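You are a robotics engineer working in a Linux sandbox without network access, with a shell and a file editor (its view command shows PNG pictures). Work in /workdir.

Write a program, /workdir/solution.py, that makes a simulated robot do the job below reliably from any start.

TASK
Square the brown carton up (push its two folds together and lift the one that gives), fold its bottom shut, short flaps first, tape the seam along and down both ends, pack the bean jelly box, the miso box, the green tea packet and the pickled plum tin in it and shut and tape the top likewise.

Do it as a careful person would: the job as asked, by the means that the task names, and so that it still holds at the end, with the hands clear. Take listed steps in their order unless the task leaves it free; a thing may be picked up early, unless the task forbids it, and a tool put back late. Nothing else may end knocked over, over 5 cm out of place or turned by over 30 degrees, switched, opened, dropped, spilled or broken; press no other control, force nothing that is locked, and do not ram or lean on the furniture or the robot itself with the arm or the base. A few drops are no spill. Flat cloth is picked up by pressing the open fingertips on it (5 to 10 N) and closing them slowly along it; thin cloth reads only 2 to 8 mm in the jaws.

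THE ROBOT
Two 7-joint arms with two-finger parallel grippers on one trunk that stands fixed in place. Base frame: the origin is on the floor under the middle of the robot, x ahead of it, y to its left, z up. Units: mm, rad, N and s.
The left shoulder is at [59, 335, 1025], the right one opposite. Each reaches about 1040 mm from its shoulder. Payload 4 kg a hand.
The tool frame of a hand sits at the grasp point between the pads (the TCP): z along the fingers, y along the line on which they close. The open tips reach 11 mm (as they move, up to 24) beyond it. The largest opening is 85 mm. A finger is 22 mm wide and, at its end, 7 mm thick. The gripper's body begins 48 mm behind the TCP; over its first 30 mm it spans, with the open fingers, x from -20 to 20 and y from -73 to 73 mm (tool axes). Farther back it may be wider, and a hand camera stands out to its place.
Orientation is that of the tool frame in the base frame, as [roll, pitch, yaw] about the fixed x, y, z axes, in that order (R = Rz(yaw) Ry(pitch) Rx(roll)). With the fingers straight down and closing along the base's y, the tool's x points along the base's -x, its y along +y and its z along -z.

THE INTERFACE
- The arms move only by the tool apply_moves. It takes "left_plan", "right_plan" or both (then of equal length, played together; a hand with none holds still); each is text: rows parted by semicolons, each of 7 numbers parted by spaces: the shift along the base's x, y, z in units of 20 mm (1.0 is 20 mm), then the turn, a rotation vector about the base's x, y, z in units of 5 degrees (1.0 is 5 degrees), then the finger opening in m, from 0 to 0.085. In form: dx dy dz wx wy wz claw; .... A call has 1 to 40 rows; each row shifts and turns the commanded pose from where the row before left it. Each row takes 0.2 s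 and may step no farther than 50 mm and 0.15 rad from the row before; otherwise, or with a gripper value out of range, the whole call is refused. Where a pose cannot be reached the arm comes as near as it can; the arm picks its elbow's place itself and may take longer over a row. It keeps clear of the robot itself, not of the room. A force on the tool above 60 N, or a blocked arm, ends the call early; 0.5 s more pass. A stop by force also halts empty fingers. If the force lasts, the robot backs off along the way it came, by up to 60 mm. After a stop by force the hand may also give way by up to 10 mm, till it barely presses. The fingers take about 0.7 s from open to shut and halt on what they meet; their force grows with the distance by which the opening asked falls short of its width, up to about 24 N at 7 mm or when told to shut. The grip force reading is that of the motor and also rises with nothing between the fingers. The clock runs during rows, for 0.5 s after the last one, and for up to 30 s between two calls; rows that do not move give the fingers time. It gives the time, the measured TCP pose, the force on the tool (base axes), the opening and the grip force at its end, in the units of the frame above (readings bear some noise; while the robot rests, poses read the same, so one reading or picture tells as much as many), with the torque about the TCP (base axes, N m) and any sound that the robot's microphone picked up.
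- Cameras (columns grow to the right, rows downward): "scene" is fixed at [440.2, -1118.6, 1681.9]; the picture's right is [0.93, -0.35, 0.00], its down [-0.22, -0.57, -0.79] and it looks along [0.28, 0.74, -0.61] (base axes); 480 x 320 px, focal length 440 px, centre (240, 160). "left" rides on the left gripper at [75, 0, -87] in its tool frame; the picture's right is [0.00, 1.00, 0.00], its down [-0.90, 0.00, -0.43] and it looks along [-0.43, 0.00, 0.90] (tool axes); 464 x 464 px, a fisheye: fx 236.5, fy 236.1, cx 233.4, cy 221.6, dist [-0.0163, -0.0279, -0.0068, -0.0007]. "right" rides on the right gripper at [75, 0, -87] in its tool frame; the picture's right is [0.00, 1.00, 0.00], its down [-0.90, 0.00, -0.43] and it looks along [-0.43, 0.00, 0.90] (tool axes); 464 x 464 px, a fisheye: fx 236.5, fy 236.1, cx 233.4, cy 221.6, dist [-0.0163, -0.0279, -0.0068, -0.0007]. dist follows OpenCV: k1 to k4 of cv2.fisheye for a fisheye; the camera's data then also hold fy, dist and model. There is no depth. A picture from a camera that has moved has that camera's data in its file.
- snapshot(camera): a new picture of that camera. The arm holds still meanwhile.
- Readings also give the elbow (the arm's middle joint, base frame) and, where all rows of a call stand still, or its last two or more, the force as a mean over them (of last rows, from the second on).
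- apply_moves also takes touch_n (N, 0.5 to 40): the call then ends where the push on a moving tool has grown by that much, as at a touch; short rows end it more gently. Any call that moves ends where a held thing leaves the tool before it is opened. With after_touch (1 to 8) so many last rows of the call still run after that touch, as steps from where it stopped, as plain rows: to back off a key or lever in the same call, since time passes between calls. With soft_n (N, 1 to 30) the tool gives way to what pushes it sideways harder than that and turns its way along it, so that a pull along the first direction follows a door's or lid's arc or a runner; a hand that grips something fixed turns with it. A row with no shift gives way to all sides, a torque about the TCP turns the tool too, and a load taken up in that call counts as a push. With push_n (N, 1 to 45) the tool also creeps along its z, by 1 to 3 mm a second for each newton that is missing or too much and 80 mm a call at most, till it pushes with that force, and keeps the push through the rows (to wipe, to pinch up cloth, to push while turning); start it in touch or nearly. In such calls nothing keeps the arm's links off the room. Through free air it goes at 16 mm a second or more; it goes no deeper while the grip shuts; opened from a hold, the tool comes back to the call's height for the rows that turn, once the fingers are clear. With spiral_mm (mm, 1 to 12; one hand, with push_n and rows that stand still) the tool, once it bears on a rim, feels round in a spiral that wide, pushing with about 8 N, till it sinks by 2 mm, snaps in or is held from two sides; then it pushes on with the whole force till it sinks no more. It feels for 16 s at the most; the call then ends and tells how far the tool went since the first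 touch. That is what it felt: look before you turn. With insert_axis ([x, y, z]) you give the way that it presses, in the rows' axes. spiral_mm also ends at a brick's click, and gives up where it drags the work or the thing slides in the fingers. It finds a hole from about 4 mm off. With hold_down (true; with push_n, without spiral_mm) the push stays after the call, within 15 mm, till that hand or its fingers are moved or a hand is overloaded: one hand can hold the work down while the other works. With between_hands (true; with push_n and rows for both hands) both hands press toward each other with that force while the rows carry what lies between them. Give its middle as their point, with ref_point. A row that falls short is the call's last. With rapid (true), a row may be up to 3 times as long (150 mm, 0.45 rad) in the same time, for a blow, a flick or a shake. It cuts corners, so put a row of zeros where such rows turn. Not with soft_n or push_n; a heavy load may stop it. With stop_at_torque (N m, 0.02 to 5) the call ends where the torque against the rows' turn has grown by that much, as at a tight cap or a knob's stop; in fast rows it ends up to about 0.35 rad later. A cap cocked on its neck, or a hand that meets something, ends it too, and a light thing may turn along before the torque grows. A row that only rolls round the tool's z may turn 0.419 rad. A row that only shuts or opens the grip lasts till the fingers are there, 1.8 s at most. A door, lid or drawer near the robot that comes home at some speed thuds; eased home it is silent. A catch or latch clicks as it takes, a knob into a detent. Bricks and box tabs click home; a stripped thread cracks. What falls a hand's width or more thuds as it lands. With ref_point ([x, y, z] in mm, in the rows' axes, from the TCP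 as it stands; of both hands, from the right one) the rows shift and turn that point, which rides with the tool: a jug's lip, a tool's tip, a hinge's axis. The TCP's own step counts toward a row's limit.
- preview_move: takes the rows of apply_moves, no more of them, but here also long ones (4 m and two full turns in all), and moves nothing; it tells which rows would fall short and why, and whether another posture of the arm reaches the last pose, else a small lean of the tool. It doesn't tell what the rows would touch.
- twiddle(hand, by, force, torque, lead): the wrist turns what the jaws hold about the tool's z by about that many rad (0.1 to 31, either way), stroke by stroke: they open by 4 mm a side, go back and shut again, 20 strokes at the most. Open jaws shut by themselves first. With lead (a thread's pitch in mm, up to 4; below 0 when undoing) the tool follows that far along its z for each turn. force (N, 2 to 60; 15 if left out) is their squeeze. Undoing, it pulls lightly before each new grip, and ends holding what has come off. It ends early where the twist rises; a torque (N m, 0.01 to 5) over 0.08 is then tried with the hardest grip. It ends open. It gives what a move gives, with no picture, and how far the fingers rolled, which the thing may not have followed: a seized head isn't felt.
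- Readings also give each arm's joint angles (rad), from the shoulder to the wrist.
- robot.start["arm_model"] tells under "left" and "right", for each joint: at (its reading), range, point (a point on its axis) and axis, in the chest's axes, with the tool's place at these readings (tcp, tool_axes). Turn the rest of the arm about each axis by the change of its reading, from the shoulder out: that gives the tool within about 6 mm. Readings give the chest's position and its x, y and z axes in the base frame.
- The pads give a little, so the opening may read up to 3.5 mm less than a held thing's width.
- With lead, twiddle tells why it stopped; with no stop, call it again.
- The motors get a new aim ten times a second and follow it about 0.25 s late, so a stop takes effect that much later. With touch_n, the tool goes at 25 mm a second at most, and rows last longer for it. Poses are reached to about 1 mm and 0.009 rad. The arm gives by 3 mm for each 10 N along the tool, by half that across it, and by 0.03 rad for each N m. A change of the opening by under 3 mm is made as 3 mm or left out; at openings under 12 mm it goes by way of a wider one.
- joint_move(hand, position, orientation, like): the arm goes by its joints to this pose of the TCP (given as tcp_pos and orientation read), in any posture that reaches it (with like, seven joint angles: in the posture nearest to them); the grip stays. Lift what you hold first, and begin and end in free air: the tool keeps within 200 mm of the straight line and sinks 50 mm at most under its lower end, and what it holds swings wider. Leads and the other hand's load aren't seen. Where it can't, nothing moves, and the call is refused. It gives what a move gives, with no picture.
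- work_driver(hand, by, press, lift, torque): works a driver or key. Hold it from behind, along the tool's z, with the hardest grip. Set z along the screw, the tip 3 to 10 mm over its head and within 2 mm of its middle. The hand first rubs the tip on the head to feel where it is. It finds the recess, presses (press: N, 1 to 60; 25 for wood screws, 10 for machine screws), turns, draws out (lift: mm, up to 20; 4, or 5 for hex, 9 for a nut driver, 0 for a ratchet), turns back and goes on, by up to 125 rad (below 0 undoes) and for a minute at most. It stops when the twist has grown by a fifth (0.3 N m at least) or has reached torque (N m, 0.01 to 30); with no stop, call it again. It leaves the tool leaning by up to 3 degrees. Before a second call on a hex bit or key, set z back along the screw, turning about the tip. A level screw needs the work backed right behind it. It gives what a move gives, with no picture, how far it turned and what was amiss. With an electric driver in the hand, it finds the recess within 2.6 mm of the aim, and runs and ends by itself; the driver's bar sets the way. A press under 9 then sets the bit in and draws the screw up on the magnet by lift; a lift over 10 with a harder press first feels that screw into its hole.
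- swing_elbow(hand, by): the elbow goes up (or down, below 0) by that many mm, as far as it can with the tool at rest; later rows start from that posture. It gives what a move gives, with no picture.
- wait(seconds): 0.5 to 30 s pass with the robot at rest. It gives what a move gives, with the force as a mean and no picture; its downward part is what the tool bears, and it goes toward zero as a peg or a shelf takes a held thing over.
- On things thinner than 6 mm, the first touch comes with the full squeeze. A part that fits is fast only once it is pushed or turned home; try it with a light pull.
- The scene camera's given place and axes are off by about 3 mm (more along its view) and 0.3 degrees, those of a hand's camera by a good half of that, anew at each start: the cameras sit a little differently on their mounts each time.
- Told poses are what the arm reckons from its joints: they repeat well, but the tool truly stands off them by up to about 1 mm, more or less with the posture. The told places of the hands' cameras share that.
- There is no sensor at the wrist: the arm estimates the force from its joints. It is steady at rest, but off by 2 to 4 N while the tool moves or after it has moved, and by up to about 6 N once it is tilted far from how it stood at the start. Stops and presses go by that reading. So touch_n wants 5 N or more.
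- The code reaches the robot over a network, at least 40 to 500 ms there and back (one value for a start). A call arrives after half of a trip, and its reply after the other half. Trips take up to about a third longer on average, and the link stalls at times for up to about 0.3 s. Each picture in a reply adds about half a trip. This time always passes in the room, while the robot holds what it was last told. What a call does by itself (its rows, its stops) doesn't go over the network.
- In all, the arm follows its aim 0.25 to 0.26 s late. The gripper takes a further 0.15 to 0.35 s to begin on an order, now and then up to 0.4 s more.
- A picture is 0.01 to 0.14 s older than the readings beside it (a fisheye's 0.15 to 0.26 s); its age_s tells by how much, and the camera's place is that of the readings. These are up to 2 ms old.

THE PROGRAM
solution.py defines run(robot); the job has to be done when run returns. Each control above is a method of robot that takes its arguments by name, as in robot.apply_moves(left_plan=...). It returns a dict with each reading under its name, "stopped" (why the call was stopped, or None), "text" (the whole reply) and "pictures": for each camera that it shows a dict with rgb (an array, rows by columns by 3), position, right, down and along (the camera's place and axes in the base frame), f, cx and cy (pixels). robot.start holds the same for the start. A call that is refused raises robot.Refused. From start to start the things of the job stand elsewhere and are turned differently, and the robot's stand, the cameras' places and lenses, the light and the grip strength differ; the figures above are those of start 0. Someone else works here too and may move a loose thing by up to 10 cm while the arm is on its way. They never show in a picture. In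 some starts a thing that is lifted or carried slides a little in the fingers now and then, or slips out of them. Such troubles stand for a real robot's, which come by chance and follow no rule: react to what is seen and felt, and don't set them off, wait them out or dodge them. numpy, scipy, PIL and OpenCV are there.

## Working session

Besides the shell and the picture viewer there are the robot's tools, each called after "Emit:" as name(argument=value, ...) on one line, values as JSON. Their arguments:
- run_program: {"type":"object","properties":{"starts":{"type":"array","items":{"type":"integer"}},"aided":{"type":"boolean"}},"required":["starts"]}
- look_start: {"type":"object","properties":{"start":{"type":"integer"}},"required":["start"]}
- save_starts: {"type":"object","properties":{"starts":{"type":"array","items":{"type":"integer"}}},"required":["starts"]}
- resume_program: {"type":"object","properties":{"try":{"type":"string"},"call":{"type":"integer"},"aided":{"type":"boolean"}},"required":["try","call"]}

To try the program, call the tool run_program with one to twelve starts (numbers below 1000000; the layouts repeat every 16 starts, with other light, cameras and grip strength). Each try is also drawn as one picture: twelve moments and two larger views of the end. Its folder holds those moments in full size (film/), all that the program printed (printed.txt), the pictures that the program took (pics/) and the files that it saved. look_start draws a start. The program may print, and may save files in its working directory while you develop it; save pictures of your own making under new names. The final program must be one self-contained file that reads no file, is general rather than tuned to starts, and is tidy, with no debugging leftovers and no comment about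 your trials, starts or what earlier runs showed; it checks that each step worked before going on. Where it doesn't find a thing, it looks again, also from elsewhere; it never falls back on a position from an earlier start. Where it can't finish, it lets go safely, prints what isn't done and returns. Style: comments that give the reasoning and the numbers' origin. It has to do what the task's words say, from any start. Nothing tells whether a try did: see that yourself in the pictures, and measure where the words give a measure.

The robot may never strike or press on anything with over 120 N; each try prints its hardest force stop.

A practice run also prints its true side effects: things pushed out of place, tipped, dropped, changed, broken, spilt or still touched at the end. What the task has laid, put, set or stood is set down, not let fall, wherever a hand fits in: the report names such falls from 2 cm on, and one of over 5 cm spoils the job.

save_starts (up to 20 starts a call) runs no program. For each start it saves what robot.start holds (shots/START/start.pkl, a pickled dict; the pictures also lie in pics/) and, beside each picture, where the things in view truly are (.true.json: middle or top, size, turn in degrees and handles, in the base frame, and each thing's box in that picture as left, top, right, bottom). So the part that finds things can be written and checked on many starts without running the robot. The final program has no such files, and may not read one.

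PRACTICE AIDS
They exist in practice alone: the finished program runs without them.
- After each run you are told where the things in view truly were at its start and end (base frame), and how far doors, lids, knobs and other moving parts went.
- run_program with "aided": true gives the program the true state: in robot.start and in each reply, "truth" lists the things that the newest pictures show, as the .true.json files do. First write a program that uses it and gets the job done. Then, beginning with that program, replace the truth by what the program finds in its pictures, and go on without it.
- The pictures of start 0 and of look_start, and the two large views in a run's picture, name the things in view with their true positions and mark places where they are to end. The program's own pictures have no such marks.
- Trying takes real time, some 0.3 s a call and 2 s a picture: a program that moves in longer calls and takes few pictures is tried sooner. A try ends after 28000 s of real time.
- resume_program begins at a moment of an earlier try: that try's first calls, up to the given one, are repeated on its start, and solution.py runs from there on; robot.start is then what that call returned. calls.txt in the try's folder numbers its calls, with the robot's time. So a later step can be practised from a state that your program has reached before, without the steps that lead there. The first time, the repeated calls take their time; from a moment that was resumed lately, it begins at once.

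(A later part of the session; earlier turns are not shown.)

```bash
cd /workdir; sed -n 1,360p src/80_job.py
```

```text
# ---------------------------------------------------------------------------------------
# Knowing where things are
# ---------------------------------------------------------------------------------------

class Scene:
    """Where everything is thought to be, and the looking that keeps that true."""

    def __init__(self, robot):
        self.bot = Bot(robot)
        self.greys = dict.fromkeys(HANDS, GREY)
        self.room = self.carton = None
        self.things = {}    # by name, what lies about
        self.packed = {}    # by name, what is in the carton, in the carton's own frame
        self.grip = None    # while the right hand has the gun: the tool's place and axes in the gun's frame
        self.busy = set()   # the hands that hold flaps down
        self.taken = None   # the name of what has been picked up and not yet put down, and the hand

    def contents(self, carton=None):
        carton = carton or self.carton
        return [thing.turned(carton.axes, carton.centre + carton.axes @ thing.centre) for thing in self.packed.values()]

    def around(self, carton=None, without=()):
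        """Everything that can be bumped into. Things that are to stay untouched count larger, by what they may be off."""
        carton = carton or self.carton
        unexplored = self.room.table + np.r_[70 * Z, np.zeros(12)]
        return np.vstack([self.room.table, self.room.rest, carton.solids() if carton else unexplored]
                         + [thing.solids() for thing in self.contents(carton)]
                         + [thing.solids(9 if name == TRAY else 4) for name, thing in self.things.items() if name not in without])

    def nearest(self, point):
        """The hands, the one with the shorter way to a point first."""
        return sorted(HANDS, key=lambda h: norm(self.bot.arms[h].shoulder - point))

    def view(self, hand):
        self.bot.call("snapshot", camera=hand)
        return View(self.bot.last["pictures"][hand], np.vstack([self.bot.balls(h, False) for h in HANDS]), self.greys[hand])

    def look_at(self, hand, target, turned=0):
        """Takes a hand to where it sees a point from as high above as it can."""
        bot, solids = self.bot, self.around()
        home = bearing(bot.arms[hand].shoulder - target) + turned
        looks = ((plan_look, bot, hand, target, solids, bot.told[hand].gap, (300, 420), (home - 50, home + 50), (0, lean)) for lean in (20, 45, 65))
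        bot.begin(best_plan(bot, "look", looks), solids)

    def stand_back(self, hand):
        """Takes a hand out of the other one's way, to where it sees the carton."""
        solids = self.around()
        look = (plan_look, self.bot, hand, self.carton.centre, solids, self.bot.told[hand].gap)
        self.bot.begin(best_plan(self.bot, "stand back", [look]), solids)

    def hiding(self, name):
        """The blocks that may hide a thing."""
        others = [self.carton, *self.contents(), *self.things.values()]
        return np.vstack([NOTHING] + [thing.solids() for thing in others if thing and thing.name not in (name, TRAY)])

    def search(self, guesses, views, reach=120, swing=30):
        """Finds a thing near one of some guesses; where these views don't show it, free hands look again from elsewhere.

        Gives the thing, and whether the hands could stay where they were.
        """
        name, centre = guesses[0].name, guesses[0].centre
        hands = [h for h in self.nearest(centre) if h not in self.busy | self.bot.carrying]
        for again, turned in enumerate((0, 60, -60, 0, 120, None)):
            thing, fit = find(views, guesses, self.hiding(name), reach + 40 * again, min(swing + 30 * again, 180), self.bot.random)
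            # It takes less to show that a thing is where it was.
            if fit.convincing(0.33 if near(thing, guesses[0]) else 0.44 - 0.015 * again):
                return thing, not again
            if turned is None or not hands:
                raise Trouble("I could not find the " + name)
            hand = hands[again // 3 % len(hands)]
            with contextlib.suppress(NoWay):
                self.look_at(hand, centre, turned)
            views = [self.view(hand)]

    def review(self, views, but):
        """Looks at whatever else lies near the hands. Tells whether all of it is still where it was, within what plans allow."""
        still = True
        for name, thing in self.things.items():
            if name not in (but, *(self.taken or ())) and min(distance(self.bot.place(h), thing.solids()) for h in HANDS) < 170:
                seen, fit = find(views, [thing], self.hiding(name), 110, 30, self.bot.random)
                if fit.convincing(0.55):
                    self.things[name], still = seen, still and near(seen, thing, 14, 180 if name == TIN else 10)
        return still

    def survey(self):
        """The tray is looked for on the table's left third, the carton on its middle and the gun on its right."""
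        room = self.room = find_room([View(picture) for picture in self.bot.robot.start["pictures"].values()])
        at = lambda left, depth=180: room.corner + room.deep * col(depth) + room.leftward * col(left)
        for hand, left in zip(HANDS, (-330, -950)):
            self.look_at(hand, at(left))
        views, random = [], self.bot.random
        for hand in HANDS:
            view = self.view(hand)
            self.greys[hand] = view.grey(at(random.uniform(-1350, -20, 3000), random.uniform(30, 400, 3000)))
            views.append(view.against(self.greys[hand]))
        # Flat cartons lie with their bottom flaps toward the packer.
        flat = Carton(at(-650), np.column_stack([room.leftward, Z, room.deep]), 2).resting()
        carton = self.search([flat], views, 250, 50)[0]
        for name, left, swing in ((GUN, -950, 90), (TRAY, -330, 90)):
            self.things[name] = self.search([Thing(name, at(left), turn(Z, room.yaw)).resting()], views, 250, swing)[0]
        for name in GOODS:
            guess = Thing(name, self.things[TRAY].centre, self.things[TRAY].axes).resting(TABLE + TRAY_FLOOR)
            self.things[name] = self.search([guess], views, 120, 90)[0]
        self.carton = carton

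    def see_carton(self, *rivals):
        """Looks where the carton is, or whether one of these rival states is nearer the truth.

        Tells whether the hands, and the things beside them, have stayed where they were.
        """
        views = [self.view(h) for h in HANDS]
        if not self.busy:
            self.carton, stayed = self.search([self.carton, *rivals], views)
            return stayed and self.review(views, "carton")
        # Held down, it can't have gone far; and the hands that hold it may see next to nothing of it.
        carton, fit = find(views, [self.carton], NOTHING, 10, 4, self.bot.random)
        if fit.convincing() and near(carton, self.carton, 40, 15):
            self.carton = carton
        return True

    def see_flaps(self, walls):
        """Measures how far some upper flaps are folded, and gives the least of their angles."""
        views = [self.view(h) for h in HANDS]
        for wall in walls:
            state = lambda n: self.carton.folded(wall, n[3]).moved(n * (1, 1, 1, 0))
            fits = [Fit(views, lambda n: state(n).looks(), Carton.colours, (0, 0, 0, angle), (5, 5, 3, 7), NOTHING, self.bot.random)
                    for angle in range(0, 91, 10)]
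            # Without clear evidence to the contrary, the flap is where it should be.
            best = max(fits, key=lambda f: f.worth - min(abs(f.numbers[3] - self.carton.flaps[1, wall]) / 4, 5))
            if best.convincing():
                self.carton = state(best.numbers)
        return self.carton.flaps[1, walls].min()

    def see_thing(self, name, hand):
        """The same for any other thing."""
        views = [self.view(hand)]
        self.things[name], stayed = self.search([self.things[name]], views, swing=45)
        return stayed and self.review(views, name)

    def note_packed(self, thing):
        axes = self.carton.axes
        self.packed[thing.name], self.taken = thing.turned(axes.T, (thing.centre - self.carton.centre) @ axes), None
        del self.things[thing.name]

    def find_fallen(self, name, hand):
        """What has slipped out of a hand may lie on any side: on the table, on the tray, or in the carton."""
        carton, below = self.carton, self.bot.place(hand)
        sides = [np.eye(3), turn(X, 90), turn(X, -90) if name == GUN else turn(Y, 90), turn(X, 180)][:3 + (name in (GUN, TIN))]
        self.things.pop(name, None)
        if name != GUN and (np.abs((below - carton.centre) @ carton.axes)[:2] < (LONG / 2, WIDE / 2)).all():
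            guesses = [Thing(name, below, side).resting(carton.centre[2] - HIGH / 2 + SUNK) for side in sides]
            self.things[name], fit = find([self.view(h) for h in HANDS], guesses, self.hiding(name), 80, 180, self.bot.random)
            return self.note_packed(self.things[name])
        with contextlib.suppress(NoWay):
            self.look_at(hand, level(below, TABLE))
        guesses = [Thing(name, below, side).resting(TABLE + TRAY_FLOOR / 2 * (name != GUN)) for side in sides]
        self.things[name] = self.search(guesses, [self.view(hand)], 200, 180)[0]

    def hold_gun(self, grip):
        """Notes how the right hand holds the gun, or (None) that it doesn't."""
        self.grip = grip
        self.bot.arms["right"].load = (np.zeros((0, 5)) if grip is None
                                       else np.hstack([(GUN_BALLS[:, :3] - grip[0]) @ grip[1], GUN_BALLS[:, 3:]]))

    def see_grip(self):
        """Between the pads the gun can slide two ways and pivot. Tells whether its roller is still where it was."""
        place, tool, grip, view = self.bot.place("right"), self.bot.tool("right"), self.grip, self.view("right")
        slid = lambda n: (grip[0] + vec(n[0], 0, n[1]), turn(Y, n[2]) @ grip[1])

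        def gun(held):
            return Thing(GUN, place - tool @ held[1].T @ held[0], tool @ held[1].T)

        fits = [Fit([view], lambda n: gun(slid(n)).looks(), gun(grip).colours, (along, 0, pivot), (5, 5, 4), NOTHING, self.bot.random)
                for pivot in range(-32, 33, 8) for along in (-20, 0, 20)]
        best = max(fits, key=lambda f: f.worth - norm(f.numbers) / 4)
        if best.support < 0.45:
            raise Trouble("the tape gun is not in the hand as it should be")
        self.hold_gun(slid(best.numbers))
        roller = [held.centre + held.axes @ ROLLER for held in (gun(grip), gun(self.grip))]
        return norm(roller[1] - roller[0]) < 5


# ---------------------------------------------------------------------------------------
# The job
# ---------------------------------------------------------------------------------------

class Job(Scene):
    def __init__(self, robot):
        super().__init__(robot)
        self.spot = self.seam = None        # where the carton is worked on, and its seam's bearing
        self.folds, self.holding = {}, None     # each hand's plan for its long flap; the left hand's pose on both
        self.gun_home = self.gun_taken = None   # where the gun belongs, if it was slid nearer, and where it was picked up

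    def prepare(self, what, plans, name="carton", hand=None):
        """Plans a step and goes to its start. There, and again just above a thing, it looks whether that has been moved."""
        def unmoved():
            stayed = self.see_thing(name, hand) if hand else self.see_carton()
            return stayed and plan.follow(planned, self.things.get(name, self.carton))

        for _ in range(5):
            planned, plan = self.things.get(name, self.carton), best_plan(self.bot, what, plans())
            self.bot.begin(plan, self.around())
            if unmoved():
                if "hover" not in plan.stages:
                    return plan
                self.bot.play(plan, "hover")
                if unmoved():
                    return plan
        raise Trouble("the %s kept moving" % name)

    def check_squeeze(self, leftward, least, most):
        """Whether something between the hands holds them apart, by so many mm more than they were told."""
        bot = self.bot
        return least < sum(SIDE[h] * (bot.place(h) - bot.told[h].place) @ leftward for h in HANDS) < most

    def check_there(self, hand, slack):
        """Whether nothing keeps a hand more than slack mm from where it was told to be."""
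        return norm(self.bot.place(hand) - self.bot.told[hand].place) < slack

    def check_heard(self, sound, since):
        """Whether the tape has made more than so many sounds, and this one last."""
        return self.bot.heard[since:][-1:] == [sound]

    def check_gap(self, hand, width):
        return -4.5 < self.bot.gap(hand) - width < 3

    def take(self, plan, stage, name, hand, width):
        """Goes down round a thing, feeling for anything in the way, and grips it."""
        bot = self.bot
        if not bot.play(plan, stage, step=8, touch_n=9):
            bot.grip(**{hand: 0})
            self.taken = name, hand
            if self.check_gap(hand, width):
                return
        raise Trouble("the fingers did not get hold of the " + name)

    def choose_spot(self):
        """Where the standing carton is worked on, and which way its seam runs.

        It has to stand on the table, clear of tray and gun, within both arms' reach; and the right
        wrist's straight way of 510 mm while taping has to stay in the ring that the wrist can reach.
        The left arm must get past the right shoulder to where its wrist is as it folds its long flap.
        """
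        room, arms = self.room, self.bot.arms
        depth, left, seam = (a.ravel() for a in np.meshgrid(np.arange(100, 260, 10), np.arange(-1300, -200, 10), np.arange(-60, 21, 3)))
        centre = room.corner + room.deep * col(depth) + room.leftward * col(left)
        far, across = heading(seam), heading(seam + 90)
        outline = centre[:, None] + np.stack([far * a * LONG / 2 + across * b * WIDE / 2
                                              for a in (-1, 0, 1) for b in (-1, 0, 1)], 1)
        wrist = [centre + far * a - across * 268 + Z * z - arms["right"].shoulder
                 for a, z in ((170, 480), (-200, 480), (-390, 290))]
        handle = centre[:, None] - far[:, None] * col([280, 330, 380]) + Z * 250
        span = {h: norm(level(centre - arms[h].shoulder)) for h in HANDS}
        passing = np.cross(arms["right"].shoulder - arms["left"].shoulder, unit(level(centre + across * 205 - arms["left"].shoulder)))[:, 2]
        scores = np.array([(room.depth(outline).min(1) + 35) / 20, (distance(outline, self.things[TRAY].solids()).min(1) - 15) / 35,
                           (distance(outline + Z * 30, self.things[GUN].solids()).min(1) - 30) / 50, (distance(handle, room.rest).min(1) - 20) / 30,
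                           (REACH[1] - norm(wrist[0])) / 40, (np.minimum(norm(wrist[1]), norm(wrist[2])) - REACH[0]) / 42,
                           (passing - 290) / 22])
        merit = np.minimum(scores.min(0), 1) - np.maximum(span["left"], span["right"] - 80) / 300 - np.abs(seam + 30) / 300
        self.spot, self.seam = centre[merit.argmax()], float(seam[merit.argmax()])

    def handier(self):
        """Where a push on its far edge can take the flat carton so that its folds are nearer to the arms and have room."""
        carton, room = self.carton, self.room
        length, yaw, slip = (a.ravel() for a in np.meshgrid(np.arange(40, 170, 10), np.arange(-36, 37, 3), np.arange(-15, 16, 5)))
        start = bearing(carton.axes[:, 2])
        way = -heading(start + yaw / 2 + slip) * col(length)

        def at(t, along, far):
            return carton.centre + way * t + heading(start + yaw * t + 90) * along + heading(start + yaw * t) * far

        half = (LONG + WIDE) / 2
        sides = lambda t: np.stack([at(t, a, f) for a in (-half, half) for f in np.linspace(-1, 1, 9) * (HIGH / 2 + FLAP)], 1)
        gaps = [distance(sides(t), np.vstack([self.things[TRAY].solids(), self.things[GUN].solids()])).min(1) for t in (0.3, 0.6, 1)]
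        folds = {h: at(1, half * SIDE[h], 0) for h in HANDS}
        # An arm that leans by 30 degrees reaches 860 mm over the table; a turn takes 3 mm of way for each degree.
        scores = ([(930 - norm(level(folds[h] - self.bot.arms[h].shoulder))) / 70 for h in HANDS]
                  + [(room.depth(folds[h]) - 45) / 8 for h in HANDS]
                  + [gaps[0] / 10, gaps[1] / 15, gaps[2] / 50, np.where(3 * np.abs(yaw) > length, -9, 9)])
        best = (np.minimum(1, np.min(scores, 0)) - length / 800 - np.abs(yaw) / 300 - np.abs(slip) / 150).argmax()
        if room.depth(carton.centre + way[best]) < 45:
            raise NoWay("the hands can't get at both folds")
        return carton.turned(turn(Z, yaw[best]), carton.centre + way[best])

    def squarings(self):
        # Leaning over at 135 degrees, the left wall must pass above the tray and what is on it.
        carton = self.carton
        fold = carton.wall(0)[0] + carton.axes[:, 0] * LONG / 2
        free = distance(fold + carton.axes[:, 2] * col(np.linspace(-127, 127, 9)), self.things[TRAY].solids()).min()
        return ((plan_squaring, carton, slide, self.around) for slide in np.clip(np.array([75, 120, 45]) - free, 0, 110))

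    def slide_carton(self):
        bot, hand = self.bot, self.nearest(self.carton.centre)[0]
        self.stand_back(OTHER[hand])
        plan = self.prepare("slide the carton", lambda: [(plan_slide, hand, self.carton, self.handier(), self.around)])
        bot.play(plan, "down")
        bot.play(plan, "push", step=6, angle=0.03)
        bot.play(plan, "leave")
        self.carton = plan.outcome()
        self.see_carton()

    def lift_fold(self, higher):
        """Pushes the flat carton's folds together and lifts the one that gives, with the right tips so many mm higher than usual."""
        bot = self.bot
        plan, leftward = self.prepare("square the carton", self.squarings), self.carton.axes[:, 0]
        bot.play(plan, "down")
        bot.play(plan, "low", step=4)
        if not all(self.check_there(h, 4) for h in HANDS):
            bot.retreat()
            raise NoWay("something lies beside the carton's folds")
        # Heights count to a millimetre here, so the arms' own small misses are made up for.
        shift = {h: Z * (bot.told[h].place[2] - bot.place(h)[2] + higher * (h == "right")) for h in HANDS}
        # A carton that is lifted without opening stays 22 mm longer than one that has opened to 40 degrees.
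        for stage, least, most in (("squeeze", 8, 40), ("crack", 3, 22)):
            bot.play(plan, stage, shift=shift, step=3)
            if not self.check_squeeze(leftward, least, most):
                bot.retreat()
                return
        bot.play(plan, "raise", step=7, angle=0.06)
        bot.play(plan, "let go", step=25)
        bot.play(plan, "beyond", step=8)
        bot.call("wait", seconds=15)    # card creeps: the creases take their set only after some seconds
        bot.play(plan, "back", step=8)
        bot.play(plan, "leave")
        flat, self.carton = self.carton, plan.outcome().but(skew=88).resting()
        self.see_carton(flat)

    def square(self):
        """A tip that is too high passes over the fold, one that is too low gives it no lever: so other heights are tried.

        Where the hands can't get at both folds, the carton is first slid toward the table's edge.
        """
        heights = [0, -1.3, 1.3, -2.6, 0]
        for _ in range(8):
            if self.carton.skew > 70 or not heights:
                break
            try:
                self.lift_fold(heights[0])
                del heights[0]
            except NoWay:
                self.slide_carton()
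        if self.carton.skew < 70:
            raise Trouble("the carton's fold did not give")

    def quarter_turn(self, index, end):
        """Turns the carton about one of its axes (by index) toward having its end (+1 or -1) up."""
        def plans():
            carton = self.carton
            axis = carton.axes[:, index] * np.sign(carton.axes[:, index] @ heading(self.room.yaw / 2 + 90))
            senses = [s for s in (1, -1) if (turn(axis, 90 * s) @ carton.axes[:, 2])[2] * end > -0.5]
            wanted = wrap(self.seam + 90 * index - bearing(axis), 180)
            for yaw, spot in ((np.clip(wanted, -25, 25), self.spot), (0, carton.centre)):
                for driver, sense in itertools.product(self.nearest(carton.centre), senses):
                    yield (plan_quarter_turn, carton, axis, sense, driver, yaw, spot, self.around)

        plan = self.prepare("turn the carton", plans)
        self.bot.play(plan, "near")
        self.bot.play(plan, "take", step=5)
```

```bash
cd /workdir; sed -n 360,694p src/80_job.py; cat src/90_run.py
```

```text
        self.bot.play(plan, "take", step=5)
        self.bot.play(plan, "turn", step=12, angle=0.07)
        self.bot.play(plan, "set", step=5)
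        self.bot.play(plan, "leave")
        unturned, self.carton = self.carton, plan.outcome()
        self.see_carton(unturned.but(centre=level(self.carton.centre, unturned.centre[2])))

    def stand(self, end):
        """Turns the carton till its end (+1 or -1, in its present frame) is up."""
        for _ in range(5):
            upright = self.carton.axes[2]
            if upright[2] * end > 0.7:
                return
            self.quarter_turn(0 if abs(upright[1]) > 0.7 else 1, end)
        raise Trouble("the carton would not turn")

    def put_in_place(self):
        """Draws the standing carton to the spot, its seam the right way; and sets it square, unless tape does that."""
        def plans():
            carton = self.carton
            upright = [i for i in range(4) if carton.flaps[1, i] < 15]
            for yaw in sorted((self.seam, self.seam + 180), key=lambda a: abs(wrap(a - bearing(carton.axes[:, 0])))):
                goal = carton.turned(turn(Z, yaw - bearing(carton.axes[:, 0])), level(self.spot, carton.centre[2]))
                for wall in sorted(upright, key=lambda i: norm(carton.wall(i)[0] - bot.arms[hand].shoulder) + 100 * (i % 2)):
                    walls = {hand: wall, OTHER[hand]: (wall + 2) % 4} if both else {hand: wall}
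                    yield plan_drag, walls, carton, goal.but(skew=90) if both else goal, self.around

        bot = self.bot
        for attempt in range(5):
            self.carton = self.carton.facing(self.seam)
            off, turned = norm(level(self.carton.centre - self.spot)), abs(bearing(self.carton.axes[:, 0]) - self.seam)
            askew = self.carton.flaps[0].min() < 45 and abs(self.carton.skew - 90) > 2.2 + attempt / 4
            if off < 14 and turned < 4 and not askew:
                return
            both = askew and off < 40 and turned < 12
            hand = self.nearest(self.spot)[1 if both else 0]
            if not both:
                self.stand_back(OTHER[hand])
            plan = self.prepare("move the carton", plans)
            bot.play(plan, "near", step=12)
            bot.grip(**dict.fromkeys(plan.ways, 0))
            bot.play(plan, "drag", "set", gap=0, step=12, angle=0.07)
            bot.grip(**dict.fromkeys(plan.ways, 26))
            bot.play(plan, "leave")
            self.carton = plan.outcome()
            self.see_carton()
        raise Trouble("the carton would not go to its place")

    def deepest(self, wall):
        """How far a short flap can be folded in before its tip meets what is packed."""
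        inward = self.carton.axes[:, 0] * (2 - wall)
        tops = [corners(thing.solids())[..., 2].max() for thing in self.contents() if (thing.centre - self.carton.centre) @ inward > 0]
        room = self.carton.flap(wall)[0][2] - max(tops, default=0) - 3
        return 90 + np.degrees(np.arcsin(min(room / FLAP, 0.45)))

    def crease(self):
        """Folds each short flap in, so that it stays more than half shut."""
        bot, hands = self.bot, self.nearest(self.spot)
        for _ in range(7):
            self.put_in_place()
            wall = min((1, 3), key=lambda i: (self.carton.flaps[1, i] > 45, self.deepest(i)))
            if self.carton.flaps[1, wall] > 45:
                return
            self.stand_back(hands[1])
            try:
                plan = self.prepare("fold a short flap", lambda: [
                    (plan_crease, hands[0], self.carton, wall, self.deepest(wall) - less, self.around) for less in (0, 8)])
            except NoWay:
                hands.reverse()
                continue
            bot.play(plan, "near")
            bot.play(plan, "fold", step=6, angle=0.06)
            if self.check_there(hands[0], 9):
                bot.call("wait", seconds=8)     # for the crease to take its set
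            bot.play(plan, "leave", step=12)
            self.carton = plan.outcome()
            self.see_flaps([wall])
        raise Trouble("a short flap would not fold")

    def fold_long(self, plan, hand):
        """Folding a long flap takes up to 15 N; far more means that it has met a short flap's edge."""
        bot, self.folds[hand] = self.bot, plan
        bot.play(plan, "near", only=hand, step=10)
        if bot.play(plan, "fold", only=hand, step=6, angle=0.06, touch_n=32):
            raise Trouble("a long flap jammed")
        bot.play(plan, "press", only=hand, step=6)

    def fold_three(self):
        """Folds the short flaps, and one hand holds them down till the other one has folded a long flap onto them."""
        if self.busy:       # it has been tried before, and the flaps have sprung back since
            self.busy, self.carton = set(), self.carton.folded([1, 3], 0.6 * SPANNED)
            self.see_flaps([0, 1, 2, 3])
        self.crease()
        bot, (holder, helper) = self.bot, self.nearest(self.carton.centre)
        plan = self.prepare("fold a long flap", lambda: [(plan_long_flap, helper, self.carton, self.around, wall)
                                                         for wall in sorted((1, 3), key=self.deepest)])
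        bot.play(plan, "over", only=holder)
        bot.play(plan, "catch", "span", only=holder, step=5, angle=0.05)
        self.carton, self.busy = self.carton.folded([1, 3], SPANNED), {holder}
        self.see_carton()
        plan.follow(plan.result, self.carton)
        self.fold_long(plan, helper)
        bot.play(plan, "withdraw", only=holder)
        bot.play(plan, "turn", only=helper, step=6)
        self.carton, self.busy = plan.outcome(), {helper}

    def fold_last(self):
        """Folds the other long flap, and leaves the left hand holding them all."""
        bot, hand = self.bot, next(h for h in HANDS if h not in self.busy)
        later = bot.arms["left"].balls(self.folds["left"].joints["left"][-1], 62) if hand == "right" else bot.balls("right")
        plan = self.prepare("fold a long flap", lambda: [(plan_long_flap, hand, self.carton, self.around, None, later)])
        self.fold_long(plan, hand)
        bot.play(plan, "turn", step=6, angle=0.06)
        bot.play(self.folds["left"], "spread", "hold", only="left", step=5)
        bot.play(self.folds["right"], "leave", only="right")
        self.holding, self.busy = self.folds["left"].poses("spread")["left"][-1], {"left"}
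        self.carton = self.carton.folded([0, 1, 2, 3], 90)
        self.see_carton()

    def slide_gun(self, goal):
        """goal() gives where the gun is to lie."""
        bot = self.bot
        plan = self.prepare("slide the tape gun", lambda: [(plan_gun_slide, self.things[GUN], goal(), self.around(without=[GUN]))], GUN, "right")
        self.take(plan, "on", GUN, "right", 22)
        bot.play(plan, "slide", gap=0, step=8, angle=0.04)
        bot.grip(right=50)
        bot.play(plan, "leave")
        self.things[GUN], self.taken = plan.outcome(), None

    def take_gun(self):
        """The gun is carried by a steep grip; where the arm doesn't reach that, it first slides the gun nearer."""
        def excess():
            way = bot.arms["right"].shoulder - at_gun(self.things[GUN], grip, 0).back(WRIST).place
            return unit(level(way)), norm(way) - REACH[1] + 20

        def nearer():
            home.append(self.things[GUN])
            return home[-1].turned(np.eye(3), home[-1].centre + excess()[0] * (excess()[1] + 15))

        bot, grip, home = self.bot, gun_grip(), []
        if excess()[1] > 0:
            self.slide_gun(nearer)
            if not self.gun_taken:      # else it has only fallen there
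                self.gun_home = self.gun_home or home[-1]
        plan = self.prepare("take the tape gun", lambda: [(plan_gun, self.things[GUN], grip, self.around())], GUN, "right")
        self.take(plan, "on", GUN, "right", 22)
        lying = self.things.pop(GUN)
        self.gun_taken = self.gun_taken or lying
        self.hold_gun(grip)
        bot.carrying.add("right")
        bot.play(plan, "up", gap=0, step=10)
        self.see_grip()

    def roll(self, plan, stage, into):
        """Rolls tape onto an end of the carton, and gives the shift into it that this took.

        The tape sticks only under a steady push. So the roller goes a little at a time, and its aim is
        corrected till the arm gives by 5 mm (6 N). Tape that sticks is heard coming off the roll.
        """
        bot, since, extra = self.bot, len(self.bot.heard), 0
        for give in (5, 8):
            for pose in plan.poses(stage)["right"]:
                bot.go({"right": [pose + into * extra]}, step=6)
                extra = np.clip(extra + give - (bot.told["right"].place - bot.place("right")) @ into, 0, give + 2)
            if self.check_heard("rip", since):
                return {"right": into * extra}
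        raise Trouble("the tape did not stick to the carton's end")

    def tape(self):
        if not self.grip:
            self.take_gun()
        bot, solids, far = self.bot, self.around(), self.carton.axes[:, 0]
        for _ in range(4):
            plan = best_plan(bot, "tape the seam", [(plan_tape, self.carton, self.grip, self.holding, solids)])
            bot.begin(plan, solids)
            if self.see_grip():
                break
        self.roll(plan, "up", -far)
        since = len(bot.heard)
        bot.play(plan, "on", step=6, angle=0.05)
        if not self.check_heard("rip", since):
            raise Trouble("the tape did not stick to the flaps")
        bot.play(plan, "make way", step=12)
        bot.play(plan, "brace", step=6)
        bot.play(plan, "along", step=7, angle=0.05)
        shift, since = self.roll(plan, "down", far), len(bot.heard)
        for stage in ("cut", "cut again", None):
            if self.check_heard("snap", since):
                break
            if not stage:
                raise Trouble("the blade did not cut the tape")
            bot.play(plan, stage, shift=shift, step=4, angle=0.03)
        bot.play(plan, "leave", step=10)
        bot.play(plan, "let go")
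        self.busy, bot.trail = set(), []

    def put_gun_back(self):
        if not self.grip:
            self.take_gun()
        bot, solids = self.bot, self.around()
        self.see_grip()
        self.stand_back("left")
        for _ in range(4):
            grip = self.grip
            self.hold_gun(None)     # the plan is to bring the gun to the table, not to keep it clear of it
            try:
                plan = best_plan(bot, "put the tape gun back", [(plan_gun, self.gun_taken, grip, solids, 0)])
            finally:
                self.hold_gun(grip)
            bot.begin(plan, solids)
            if self.see_grip():
                break
        lying = plan.poses("on")["right"][0]
        bot.go({"right": [lying + Z * 15]})
        bot.go({"right": [lying + Z * -2]}, step=3)
        bot.carrying.clear()
        self.hold_gun(None)
        self.things[GUN], self.gun_taken, self.taken = self.gun_taken, None, None
        bot.grip(right=50)
        bot.go({"right": [p.opened(50) for p in plan.poses("start", "hover")["right"][::-1]]})
        bot.trail = []
        self.see_thing(GUN, "right")

    def finish_seam(self):
        """Puts the gun back and looks whether the tape holds; without it the flaps would stand at 55 degrees."""
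        if self.gun_taken:
            self.put_gun_back()
        self.carton = self.carton.folded([0, 2], 90)
        self.see_carton()
        if self.see_flaps([0, 2]) < 68:
            self.look_at(self.nearest(self.carton.centre)[0], self.carton.centre)      # for a second look from elsewhere
            raise Trouble("the tape does not hold the flaps")
        self.carton = self.carton.folded([0, 2], 90)

    def slide_gun_home(self):
        if self.gun_home:
            self.slide_gun(lambda: self.gun_home)

    def foot(self, name):
        """Where a thing is to stand. The hand fits in only on the carton's middle line, so there is a stack toward each end.

        They are kept as low as can be, for the short flaps must dip in to take a crease. With 12 mm
        left to the end walls, the longest things stand 16 mm apart.
        """
        def stacked(ends):
            """With the rest put toward these ends: how high it all gets, and where this thing stands."""
            spans = [(*np.sort(c[:, 0])[[0, -1]], c[:, 2].max()) for t in self.packed.values() for c in [np.vstack(corners(t.solids()))]]
            for (length, _, height), end in zip(sizes, ends):
                along, floor = end * min(LONG / 2 - 12 - length / 2, 62), SUNK - HIGH / 2
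                under = [span for span in spans if span[0] - 4 < along + length / 2 and along - length / 2 < span[1] + 4]
                if under:
                    low, high, floor = max(under, key=lambda span: span[2])
                    along = np.clip((low + high) / 2, -abs(along), abs(along))
                spans.append((along - length / 2, along + length / 2, floor + height))
            low, high, top = spans[-len(sizes)]
            return round(max(span[2] for span in spans)), vec((low + high) / 2, 0, top - sizes[0][2])

        rest = [name] + [other for other in GOODS if other in self.things and other != name]
        sizes = [self.things[other].outline()[0] for other in rest]
        return self.carton.centre + self.carton.axes @ min(map(stacked, itertools.product((1, -1), repeat=len(rest))), key=lambda s: s[0])[1]

    def pack(self, name):
        if name in self.packed:
            return
        bot, (hand, other) = self.bot, self.nearest(self.things[name].centre)
        self.stand_back(other)
        self.see_carton()
        self.put_in_place()
        carton = self.carton
        plan = self.prepare("pack the " + name, lambda: [(plan_pack, hand, self.things[name], carton, self.foot(name),
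                                                          self.around(without=[TRAY]), self.around(without=[name]))], name, hand)
        width = self.things[name].outline()[0][1]
        self.take(plan, "near", name, hand, width)
        bot.carrying.add(hand)
        bot.play(plan, "lift", gap=0, step=12)
        plan.follow(carton, carton)
        bot.play(plan, "carry", gap=0, step=18)
        self.see_carton()
        if not plan.follow(carton, self.carton) or bot.play(plan, "in", gap=0, step=10, touch_n=12):
            raise Trouble("the way into the carton was not free")
        # A touch that comes much too early is the other stack's edge: then the thing goes down nearer to its end wall.
        foot = (plan.outcome().centre - self.carton.centre) @ self.carton.axes
        shift, down = {hand: 0 * Z}, plan.poses("down")[hand][0]
        bot.go({hand: [down.opened(0) - 3 * Z]}, step=4, touch_n=7)
        if (bot.place(hand) - down.place)[2] > 15:
            shift[hand] = self.carton.axes[:, 0] * np.sign(foot[0]) * 8
            bot.go({hand: [bot.told[hand] + 8 * Z, bot.told[hand] + 8 * Z + shift[hand]]}, step=4)
            bot.go({hand: [down.opened(0) - 3 * Z + shift[hand]]}, step=4, touch_n=7)
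        bot.carrying.clear()
        self.note_packed(plan.outcome().moved(np.append(shift[hand][:2], 0)))
        bot.grip(**{hand: width + 9})
        bot.trail = []
        bot.play(plan, "leave", shift=shift, step=15)

    def recover(self):
        """After trouble the hands go back, and what they had picked up and no longer hold is looked for."""
        self.bot.retreat()
        if self.taken and not self.bot.carrying:
            self.hold_gun(None)
            self.find_fallen(*self.taken)

    def manage(self, name, step):
        """Tells whether a step got done. After trouble it is begun anew, from how things then stand."""
        for attempt in range(4):
            try:
                if attempt:
                    self.recover()
                step()
                self.bot.trail = []
                return True
            except (Trouble, self.bot.robot.Refused) as trouble:
                print("As I went to %s: %s." % (name, trouble))
        return False

    def give_up(self):
        """Puts down what is held and takes the hands off the carton."""
        def let_go(hand):
            self.bot.go({hand: [self.bot.told[hand].back(60) + Z * 60]}, touch_n=25)

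        steps = [self.bot.retreat] + [lambda hand=hand: let_go(hand) for hand in self.busy]
        for step in steps + [lambda: self.grip and self.put_gun_back(), self.slide_gun_home]:
            with contextlib.suppress(Trouble, self.bot.robot.Refused):
                step()

    def steps(self):
        def seal(end):
            return [("fold the %s's short flaps and a long one" % end, self.fold_three), ("fold its last flap", self.fold_last),
                    ("tape the " + end, self.tape), ("put the tape gun back and check the seam", self.finish_seam)]

        return ([("find the things", self.survey), ("choose where to work", self.choose_spot), ("square the carton", self.square),
                 ("stand the carton bottom up", lambda: self.stand(-1)), ("put it in place", self.put_in_place)]
                + seal("bottom")
                + [("turn the carton over", lambda: self.stand(-1)), ("put it in place", self.put_in_place)]
                + [("pack the " + name, lambda name=name: self.pack(name)) for name in GOODS]
                + seal("top") + [("slide the tape gun home", self.slide_gun_home)])


def run(robot):
    job = Job(robot)
    steps = job.steps()
    for k, (name, step) in enumerate(steps):
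        if not job.manage(name, step):
            job.give_up()
            print("Not done: %s." % "; ".join(name for name, _ in steps[k:]))
            return
    print("The carton is packed, and taped shut at both ends.")
```

```bash
cd /workdir; cat src/50_motion.py; cat src/40_planner.py
```

```text
# ---------------------------------------------------------------------------------------
# Moving
# ---------------------------------------------------------------------------------------

class Bot:
    """The robot, with its last readings and the poses that its hands were last told."""

    def __init__(self, robot):
        self.robot, self.last, self.heard = robot, robot.start, []
        self.carrying, self.random = set(), np.random.default_rng(0)
        self.trail = []     # the rows since the hands last began something, each as poses by hand
        self.arms = {h: Arm(robot.start, h) for h in HANDS}
        self.told = {h: Pose(self.place(h), self.tool(h), min(85.0, self.gap(h))) for h in HANDS}

    def place(self, hand):
        return np.array(self.last[hand + "_tcp_pos"], float)

    def tool(self, hand):
        return Rotation.from_euler("xyz", self.last[hand + "_orientation"]).as_matrix()

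    def gap(self, hand):
        return float(self.last[hand + "_finger_gap"])

    def force(self, hand):
        return np.array(self.last[hand + "_force"], float)

    def joints(self, hand):
        return np.array(self.last[hand + "_joint angles"], float)

    def balls(self, hand, loaded=True):
        balls = self.arms[hand].balls(self.joints(hand), self.gap(hand))
        return balls if loaded else balls[:len(balls) - len(self.arms[hand].load)]

    def call(self, control, **arguments):
        self.last = {**self.last, **getattr(self.robot, control)(**arguments)}
        self.heard += re.findall(r"rip|snap", " ".join(re.findall(r"heard:.*", self.last["text"])))    # the tape's sounds
        for hand in self.carrying:
            if self.gap(hand) < 12 or re.search(r"(%s hand\)|^[^(]*): the held thing left" % hand, self.last["stopped"] or ""):
                self.halted()
                self.carrying, self.trail = set(), []
                raise Slipped("it slipped out of the fingers")

    def halted(self):
        """After a stop the robot goes on from where the hands are."""
        self.told = {h: Pose(self.place(h), self.tool(h), self.told[h].gap) for h in HANDS}

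    def go(self, ways, step=20.0, angle=0.1, **options):
        """Takes the hands through lists of poses together, in rows of at most step mm and angle rad.

        Tells whether a touch that was asked for ended the move; any other stop is Trouble.
        """
        rows, last = [], {h: self.told[h] for h in ways}
        for poses in zip(*ways.values()):
            poses = dict(zip(ways, poses))
            lines = {h: between((last[h].place, last[h].tool), (p.place, p.tool), step, angle) for h, p in poses.items()}
            parts = max(n for n, _ in lines.values())
            rows += [{h: Pose(*lines[h][1](t), np.interp(t, (0, 1), (last[h].gap, p.gap))) for h, p in poses.items()}
                     for t in np.linspace(0, 1, parts + 1)[1:]]
            last = poses
        while rows:
            self.call("apply_moves", **{h + "_plan": self.write(h, [row[h] for row in rows[:40]]) for h in ways}, **options)
            stop = re.search(r"(stopped in|out of reach.*?|fell short.*?) row (\d+).*", self.last["text"])
            done = int(stop.group(2)) if stop else 40
            self.trail, rows = self.trail + rows[:done], rows[done:]
            if stop or self.last["stopped"]:
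                self.halted()
                if "as much as was asked" in self.last["text"]:
                    return True
                # Card that leaves two open tips is taken for a lost load and ends the call too: then go on.
                if "the held thing left" not in self.last["text"]:
                    raise Stopped("a move was stopped: %s" % (self.last["stopped"] or "out of reach"))
                rows = rows or self.trail[-1:]
        return False

    def retreat(self):
        """Takes the hands back along the way that they came; if that is blocked by now, back along their fingers."""
        trail, self.trail = self.trail[-2::-1], []
        for hands, rows in itertools.groupby(trail, key=tuple):
            rows = list(rows)
            self.carrying -= {h for h in hands if any(row[h].gap for row in rows)}
            if self.go({h: [row[h] for row in rows] for h in hands}, 45, 0.14, touch_n=25):
                for hand in {h for row in trail for h in row if self.told[h].place[2] < TABLE + 350}:
                    self.go({hand: [self.told[hand].back(80) + Z * 40]}, touch_n=25)
                break
        self.trail = []

    def write(self, hand, poses):
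        """Poses as the text of rows, in the interface's units, within its limits of 50 mm and 0.15 rad."""
        rows = []
        for pose in poses:
            told = self.told[hand]
            shift, spin = pose.place - told.place, rotvec(pose.tool @ told.tool.T)
            shift, spin = shift * min(1, 49 / (norm(shift) + 1e-9)), spin * min(1, 0.148 / (norm(spin) + 1e-9))
            rows.append(" ".join("%.5f" % n for n in (*shift / 20, *np.degrees(spin) / 5, pose.gap / 1000)))
            self.told[hand] = Pose(told.place + shift, Rotation.from_rotvec(spin).as_matrix() @ told.tool, pose.gap)
        return ";".join(rows)

    def play(self, plan, *stages, shift=None, gap=None, only=None, **options):
        """Plays stages of a plan; if given, with a correction to each hand's places, another opening, or one hand only."""
        ways = {h: [(p if gap is None else p.opened(gap)) + (shift or {}).get(h, 0) for p in way]
                for h, way in plan.poses(*stages).items() if only in (None, h)}
        return self.go(ways, **options)

    def grip(self, **gaps):
        self.go({h: [self.told[h].opened(gap)] for h, gap in gaps.items()})

    def begin(self, plan, solids):
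        """Brings the hands to a plan's first poses, in the postures that it needs."""
        first, self.trail = {h: way[0] for h, way in plan.poses(plan.stages[0]).items() if h not in plan.busy}, []
        gaps = {h: p.gap for h, p in first.items() if abs(p.gap - self.told[h].gap) > 3}
        if gaps:
            self.grip(**gaps)
        for attempt in range(7):
            if attempt == 2 and len(first) == 2:    # each hand is in the other one's way
                coming = {h: np.vstack([self.balls(h), self.arms[h].balls(plan.joints[h][0], self.gap(h))]) for h in HANDS}
                self.begin(best_plan(self, "make way", [(plan_aside, h, self.told[h], solids, coming[OTHER[h]]) for h in HANDS]), solids)
            for hand in list(first)[::(1, -1)[attempt % 2]]:
                route = find_route(self.arms[hand], self.joints(hand), plan.joints[hand][0], self.gap(hand),
                                   solids, self.balls(OTHER[hand]), attempt)
                if route and self.travel(hand, route, first[hand], 1 / (1 + attempt / 2)):
                    del first[hand]
                self.trail = []
            if not first:
                self.trail = [{h: self.told[h] for h in plan.ways}]
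                return
        raise NoWay("no free way for the arms")

    def travel(self, hand, route, end, stride):
        """Tells whether the arm kept to the route. joint_move finds no long ways, so it gets strides of some rad."""
        def pose(q):
            place, tool = (a[0] for a in self.arms[hand].forward(q[None])[:2])
            return end if np.allclose(q, route[-1]) else Pose(place, tool, end.gap)

        for start, goal in zip(route, route[1:]):
            stops = np.linspace(start, goal, int(np.abs(goal - start).max() / stride) + 2)
            for before, q in zip(stops, stops[1:]):
                aimed = pose(q).opened(self.told[hand].gap)
                try:
                    self.call("joint_move", hand=hand, position=aimed.place.tolist(), like=q.tolist(),
                              orientation=Rotation.from_matrix(aimed.tool).as_euler("xyz").tolist())
                    if self.last["stopped"]:
                        self.halted()
                        raise Stopped("an arm was stopped on its way: %s" % self.last["stopped"])
                    self.told[hand] = aimed
                except self.robot.Refused:
                    # Rows can do what joint_move won't; if they fall short, there is another route from there.
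                    with contextlib.suppress(Stopped):
                        self.go({hand: [pose(p).opened(aimed.gap) for p in np.linspace(before, q, 7)[1:]]}, 35, 0.12)
                if np.abs(self.joints(hand) - q).max() > 0.35 or norm(self.told[hand].place - aimed.place) > 1:
                    return False
        return True


# ---------------------------------------------------------------------------------------
# Planning. A score of 1 means that every ball has the room it wants, 0 that one touches.
# ---------------------------------------------------------------------------------------

GOOD, PASSABLE = 0.7, 0.3


def fittest(score):
    """Which candidates pass; if hardly any do, those that come nearest, so that better ones can be bred from them."""
    return np.argsort(-score, kind="stable")[:max(12, (score > 0.05).sum())]


class Plan:
    """Many candidate ways for one or both hands through the same stages, of which one is chosen.

    fill(plan, *arguments) draws the free choices and adds the stages. Given a parent, the
    choices are drawn near to those of its best candidates.
    """

    def __init__(self, fill, arguments, random, count, parent=None, spread=0.0):
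        self.random, self.count, self.parent, self.spread = random, count, parent, spread
        self.draws, self.stages, self.solids, self.ways, self.cost = [], [], [], {}, {}
        self.other = {}     # from which pose on a resting arm will be where (as balls), if not where it is
        self.busy = ()      # hands that are at work already, and so must go on from their present posture
        self.through = ()   # hands whose wrist has to pass through straight, which it does with the elbow well out
        self.correction = np.eye(3), 0 * Z, 0 * Z
        self.score, self.merit, self.best, self.joints, self.elite = -99.0, -99.0, {}, {}, []
        fill(self, *arguments)

    def some(self, low, high):
        draw = self.random.uniform(0, 1, self.count)
        if self.parent:
            bred = np.resize(self.parent.draws[len(self.draws)][self.parent.elite], self.count)
            draw = np.clip(bred + self.random.normal(0, self.spread, self.count) * (np.arange(self.count) > 1), 0, 0.999)
        self.draws.append(draw)
        return low + (high - low) * draw

    def any(self, *choices):
        return np.array(choices)[self.some(0, len(choices)).astype(int)]

    def add(self, stage, solids, **poses):
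        """Appends a pose for each hand (one left out stays), with poses between for the checks."""
        full = lambda a, *shape: np.broadcast_to(a, (self.count, *shape))
        poses = {h: Pose(full(p.place, 3), full(p.tool, 3, 3), p.gap, full(p.press, 3)) for h, p in poses.items()}
        poses = {**{h: way[-1] for h, way in self.ways.items()}, **poses}
        lines = {h: between((way[-1].place, way[-1].tool), (poses[h].place, poses[h].tool), 32, 0.3)
                 for h, way in self.ways.items()}
        parts = max([n for n, _ in lines.values()], default=1)
        for k in range(1, parts + 1):
            for hand, pose in poses.items():
                self.ways.setdefault(hand, []).append(Pose(*lines[hand][1](k / parts), pose.gap) if k < parts else pose)
            self.stages.append(stage if k == parts else None)
            self.solids.append(solids)

    def poses(self, *stages):
        """The chosen poses of these stages, for each hand."""
        return {h: [Pose(p.place[self.best[h]] + p.press[self.best[h]], p.tool[self.best[h]], p.gap).carried(*self.correction)
                    for p, stage in zip(way, self.stages) if stage in stages] for h, way in self.ways.items()}

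    def follow(self, planned, seen):
        """Moves the plan with a thing that isn't quite where it was planned for. Tells whether that will do."""
        self.correction = seen.axes @ planned.axes.T, planned.centre, level(seen.centre, planned.centre[2])
        return near(planned, seen)

    def outcome(self):
        spin, start, end = self.correction
        return self.result.turned(spin, end + spin @ (self.result.centre - start))

    def placed(self, arm, hand, k, which):
        """The hand's balls at the kth pose of some candidates: centres, radius and room."""
        pose, balls = self.ways[hand][k], arm.hand(self.ways[hand][k].gap)
        return pose.place[which, None] + balls[:, :3] @ flip(pose.tool[which]), balls[:, 3], balls[:, 4]

    def shortlist(self, arm, hand, now, still):
        """One hand's best (bonus, score, candidate, postures); still is the resting arm's balls, if any."""
        def room(k, centres, radius, wanted):
            free = np.hstack([distance(centres[:, part], self.solids[k], (radius + wanted)[part].max())
                              for part in np.array_split(np.arange(len(radius)), 1 + len(radius) // 30)])
            balls = [still] + [balls for first, balls in self.other.items() if first <= k]
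            if balls[-1] is not None:
                free = np.minimum(free, distance_to_balls(centres, balls[-1]) - 8)
            return ((free - radius) / wanted).min(1)

        way, cost = self.ways[hand], self.cost.get(hand, 0) + np.zeros(self.count)
        score = np.minimum(1, np.min([arm.stretch(p.place + p.press, p.tool) for p in way], 0))
        top = fittest(score)
        if score.max() < -1.5:
            return []
        for k in range(len(way)):
            score[top] = np.minimum(score[top], room(k, *self.placed(arm, hand, k, top)))
            top = top[fittest(score[top])]
        top = top[np.argsort(cost[top] - score[top])[:40]]

        # Postures for the first pose: from the present one, and from seeds all over the joints' ranges.
        seeds = 1 if hand in self.busy else max(20, 120 // len(top))
        which = np.repeat(top, seeds)
        q = self.random.uniform(arm.low, arm.high, (len(which), 7))
        q[:, 0], q[:, 1], q[:, 3] = q[:, 0] * 0.6, np.abs(q[:, 1]) * 0.7, np.abs(q[:, 3])
        for k in range(min(seeds, 5)):
            q[k::seeds] = now + self.random.normal(0, 0.15 * k, (len(top), 7))
        if self.parent and seeds > 1:
            q[5::seeds] = self.parent.joints[hand][0]
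        q = wrap(arm.track(q, way[0].place[which], way[0].tool[which], 22, 1e-3)[0], 2 * np.pi)
        score, path = score[which], np.zeros((len(which), 0, 7))
        for k, pose in enumerate(way):
            q, error, points = arm.track(q, pose.place[which], pose.tool[which], 3)
            links = arm.links(points)
            own = norm(links[:, :3, None] - self.placed(arm, hand, k, which)[0][:, None, ::3]).min((1, 2))
            score = np.min([score, 2 - error / 2, arm.ease(q, k and hand in self.through), (own - 75) / 40,
                            arm.spare(points, pose.place[which]) / 2, room(k, links, LINKS[:, 3], LINKS[:, 4])], 0)
            if not k and hand not in self.busy:     # what joint_move has to get to
                score = np.minimum(score, (arm.elbow_rise(points) - 20) / 40)
            alive = fittest(score)
            q, which, score, path = q[alive], which[alive], score[alive], np.hstack([path, q[:, None]])[alive]
        # An elbow that is high and on its own side leaves the most freedom for the steps to come.
        elbow = (points[alive, 3] - arm.shoulder) @ vec(0, 0.4 * SIDE[hand], 1)
        if hand in self.through:
            elbow = 3 * np.minimum(SIDE[hand] * (arm.forward(path[:, 0])[2][:, 3] - arm.shoulder)[:, 1], 260)
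        travel = np.abs(path[:, 0] - now).max(1) + 2 * (path[:, 0, 5] * now[5] < 0)     # a wrist that flips swings wide
        bonus = elbow / 2000 - cost[which] - 0.05 * travel
        chosen = []
        for i in np.argsort(-score - bonus):
            if len(chosen) < 60 and sum(c[2] == which[i] for c in chosen) < 2:
                chosen.append((bonus[i], score[i], which[i], path[i]))
        return chosen

    def choose(self, bot):
        hands = list(self.ways)
        still = bot.balls(OTHER[hands[0]]) if len(hands) == 1 else None
        lists = []
        for hand in hands:
            lists.append(self.shortlist(bot.arms[hand], hand, bot.joints(hand), still))
            if not lists[-1]:
                return self
        bodies = {}

        def body(hand, entry):
            if id(entry) not in bodies:
                bodies[id(entry)] = [bot.arms[hand].body(q[None], pose.gap) for q, pose in zip(entry[3], self.ways[hand])]
            return bodies[id(entry)]

        def apart(a, b):
            # The robot itself refuses to bring its two arms nearer than about 8 mm.
            return min(((cdist(p[0], q[0]) - s[:, :1] - t[:, 0] - 8) / np.maximum(s[:, 1:], t[:, 1])).min()
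                       for (p, s), (q, t) in zip(body(hands[0], a), body(hands[1], b)))

        # Sets in the order of their own merit, till none can be among the best in spite of the room between the arms.
        ranking = []
        for entries in sorted(itertools.product(*lists), key=lambda es: -min(e[1] for e in es) - np.mean([e[0] for e in es]))[:900]:
            bonus, score = np.mean([e[0] for e in entries]), min(e[1] for e in entries)
            if len(ranking) > 5 and score + bonus <= ranking[5][0]:
                break
            score = min(score, apart(*entries)) if len(hands) == 2 else score
            ranking = sorted(ranking + [(score + bonus, score, entries)], key=lambda r: -r[0])[:6]
        self.merit, self.score, entries = ranking[0]
        self.best, self.joints = ({h: e[i] for h, e in zip(hands, entries)} for i in (2, 3))
        self.elite = [e[2] for _, _, entries in ranking for e in entries]
        return self


def best_plan(bot, what, options, enough=GOOD):
    """The plan of the first of these options, each (fill, arguments...), that is good; or else the best."""
    best = None
    for fill, *arguments in options:
        plan = Plan(fill, arguments, bot.random, 500).choose(bot)
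        for spread, hopeless in ((0.25, -5), (0.18, -2), (0.12, -0.8), (0.1, 0), (0.06, 0.15)):
            if hopeless < plan.score < enough + spread:
                plan = max(plan, Plan(fill, arguments, bot.random, 150, plan, spread).choose(bot), key=lambda p: p.merit)
        if best is None or plan.score > best.score:
            best = plan
        if plan.score >= enough:
            break
    if best is None or best.score < PASSABLE:
        raise NoWay("no way to " + what)
    return best


def plan_aside(plan, hand, pose, solids, other):
    """A pose some way off that is clear of the other arm's balls."""
    shift = vec(plan.some(-150, 100), SIDE[hand] * plan.some(0, 250), plan.some(0, 150))
    plan.other[0], plan.cost = other, {hand: norm(shift) / 1000}
    plan.add("aside", solids, **{hand: pose + shift})


def find_route(arm, start, goal, gap, solids, other, seed):
    """Postures from start to goal between which the joints can turn evenly, clear of everything."""
    def clearance(q):
        centres, sizes = arm.body(q, gap)
        free = np.minimum(distance(centres, solids, 100), distance_to_balls(centres, other)) - sizes[:, 0]
        own = norm(centres[:, :3, None] - centres[:, None, len(LINKS)::3]).min((1, 2)) - 75
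        place, _, points, _ = arm.forward(q)
        return np.column_stack([free[:, :len(LINKS)].min(1), free[:, len(LINKS):].min(1), own,
                                arm.elbow_rise(points) - 10, 15 * arm.spare(points, place)])

    random, ends = np.random.default_rng(seed), clearance(np.array([start, goal]))
    centres, sizes = arm.body(goal[None], gap)
    if (distance_to_balls(centres, other) - sizes[:, 0]).min() < 8:
        return None     # the other arm has to go first
    if len(arm.load) and start[5] * goal[5] < 0:
        # With a load, joint_move seldom takes a wrist through straight. Rows do, if it bends in the elbow's plane.
        for k in range(300):
            passage = np.tile((start + goal) / 2 + random.normal(0, 0.1 + k / 500, 7), (18, 1))
            passage[:, 4], passage[:, 5] = 0, np.sign(start[5]) * np.linspace(BENT, -BENT, 18)
            if clearance(passage).min() > 40 and arm.ease(passage, True).min() >= 1 and passage[0, 3] > 0.9:
                legs = [find_route(arm, a, b, gap, solids, other, seed) for a, b in ((start, passage[0]), (passage[-1], goal))]
                return legs[0] + legs[1] if all(legs) else None
        return None

    def advance(a, b):
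        """The last free posture on the way from a to b."""
        q = np.linspace(a, b, int(np.abs(b - a).max() / 0.05) + 2)
        # 30 mm all round, but near either end no more than there is at that end.
        wanted = np.minimum(30, np.min([room - 4 + 25 * col(norm(q - end)) for room, end in zip(ends, (start, goal))], 0))
        blocked = np.flatnonzero((clearance(q) < wanted).any(1))
        return q[max(blocked[0] - 2, 0)] if len(blocked) else b

    # Two trees of free ways grow from both ends till they meet; a branch is a list of postures.
    trees = [[start]], [[goal]]
    low, high = np.maximum(arm.low + 0.15, (-9, 0.15, -9, 0.5, -9, -9, -9)), arm.high - 0.15
    for k in range(1200):
        target, branches = np.clip((start, goal)[k % 2] + random.normal(0, min(k / 40, 1), 7) * random.uniform(), low, high), {}
        if len(arm.load):
            target[5] = np.copysign(max(abs(target[5]), BENT), start[5])
        for side in (k % 2, 1 - k % 2):
            nearest = min(trees[side], key=lambda branch: norm(branch[-1] - target))
            reached, wanted = advance(nearest[-1], target), target
            branches[side], target = nearest + [reached], reached
            trees[side].append(branches[side])
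        if reached is wanted:
            route, short = branches[0] + branches[1][::-1], [start]
            while len(route) > 1:
                skip = next((i for i in range(len(route) - 1, 1, -1) if advance(route[0], route[i]) is route[i]), 1)
                route = route[skip:]
                short.append(route[0])
            return short
    return None
```

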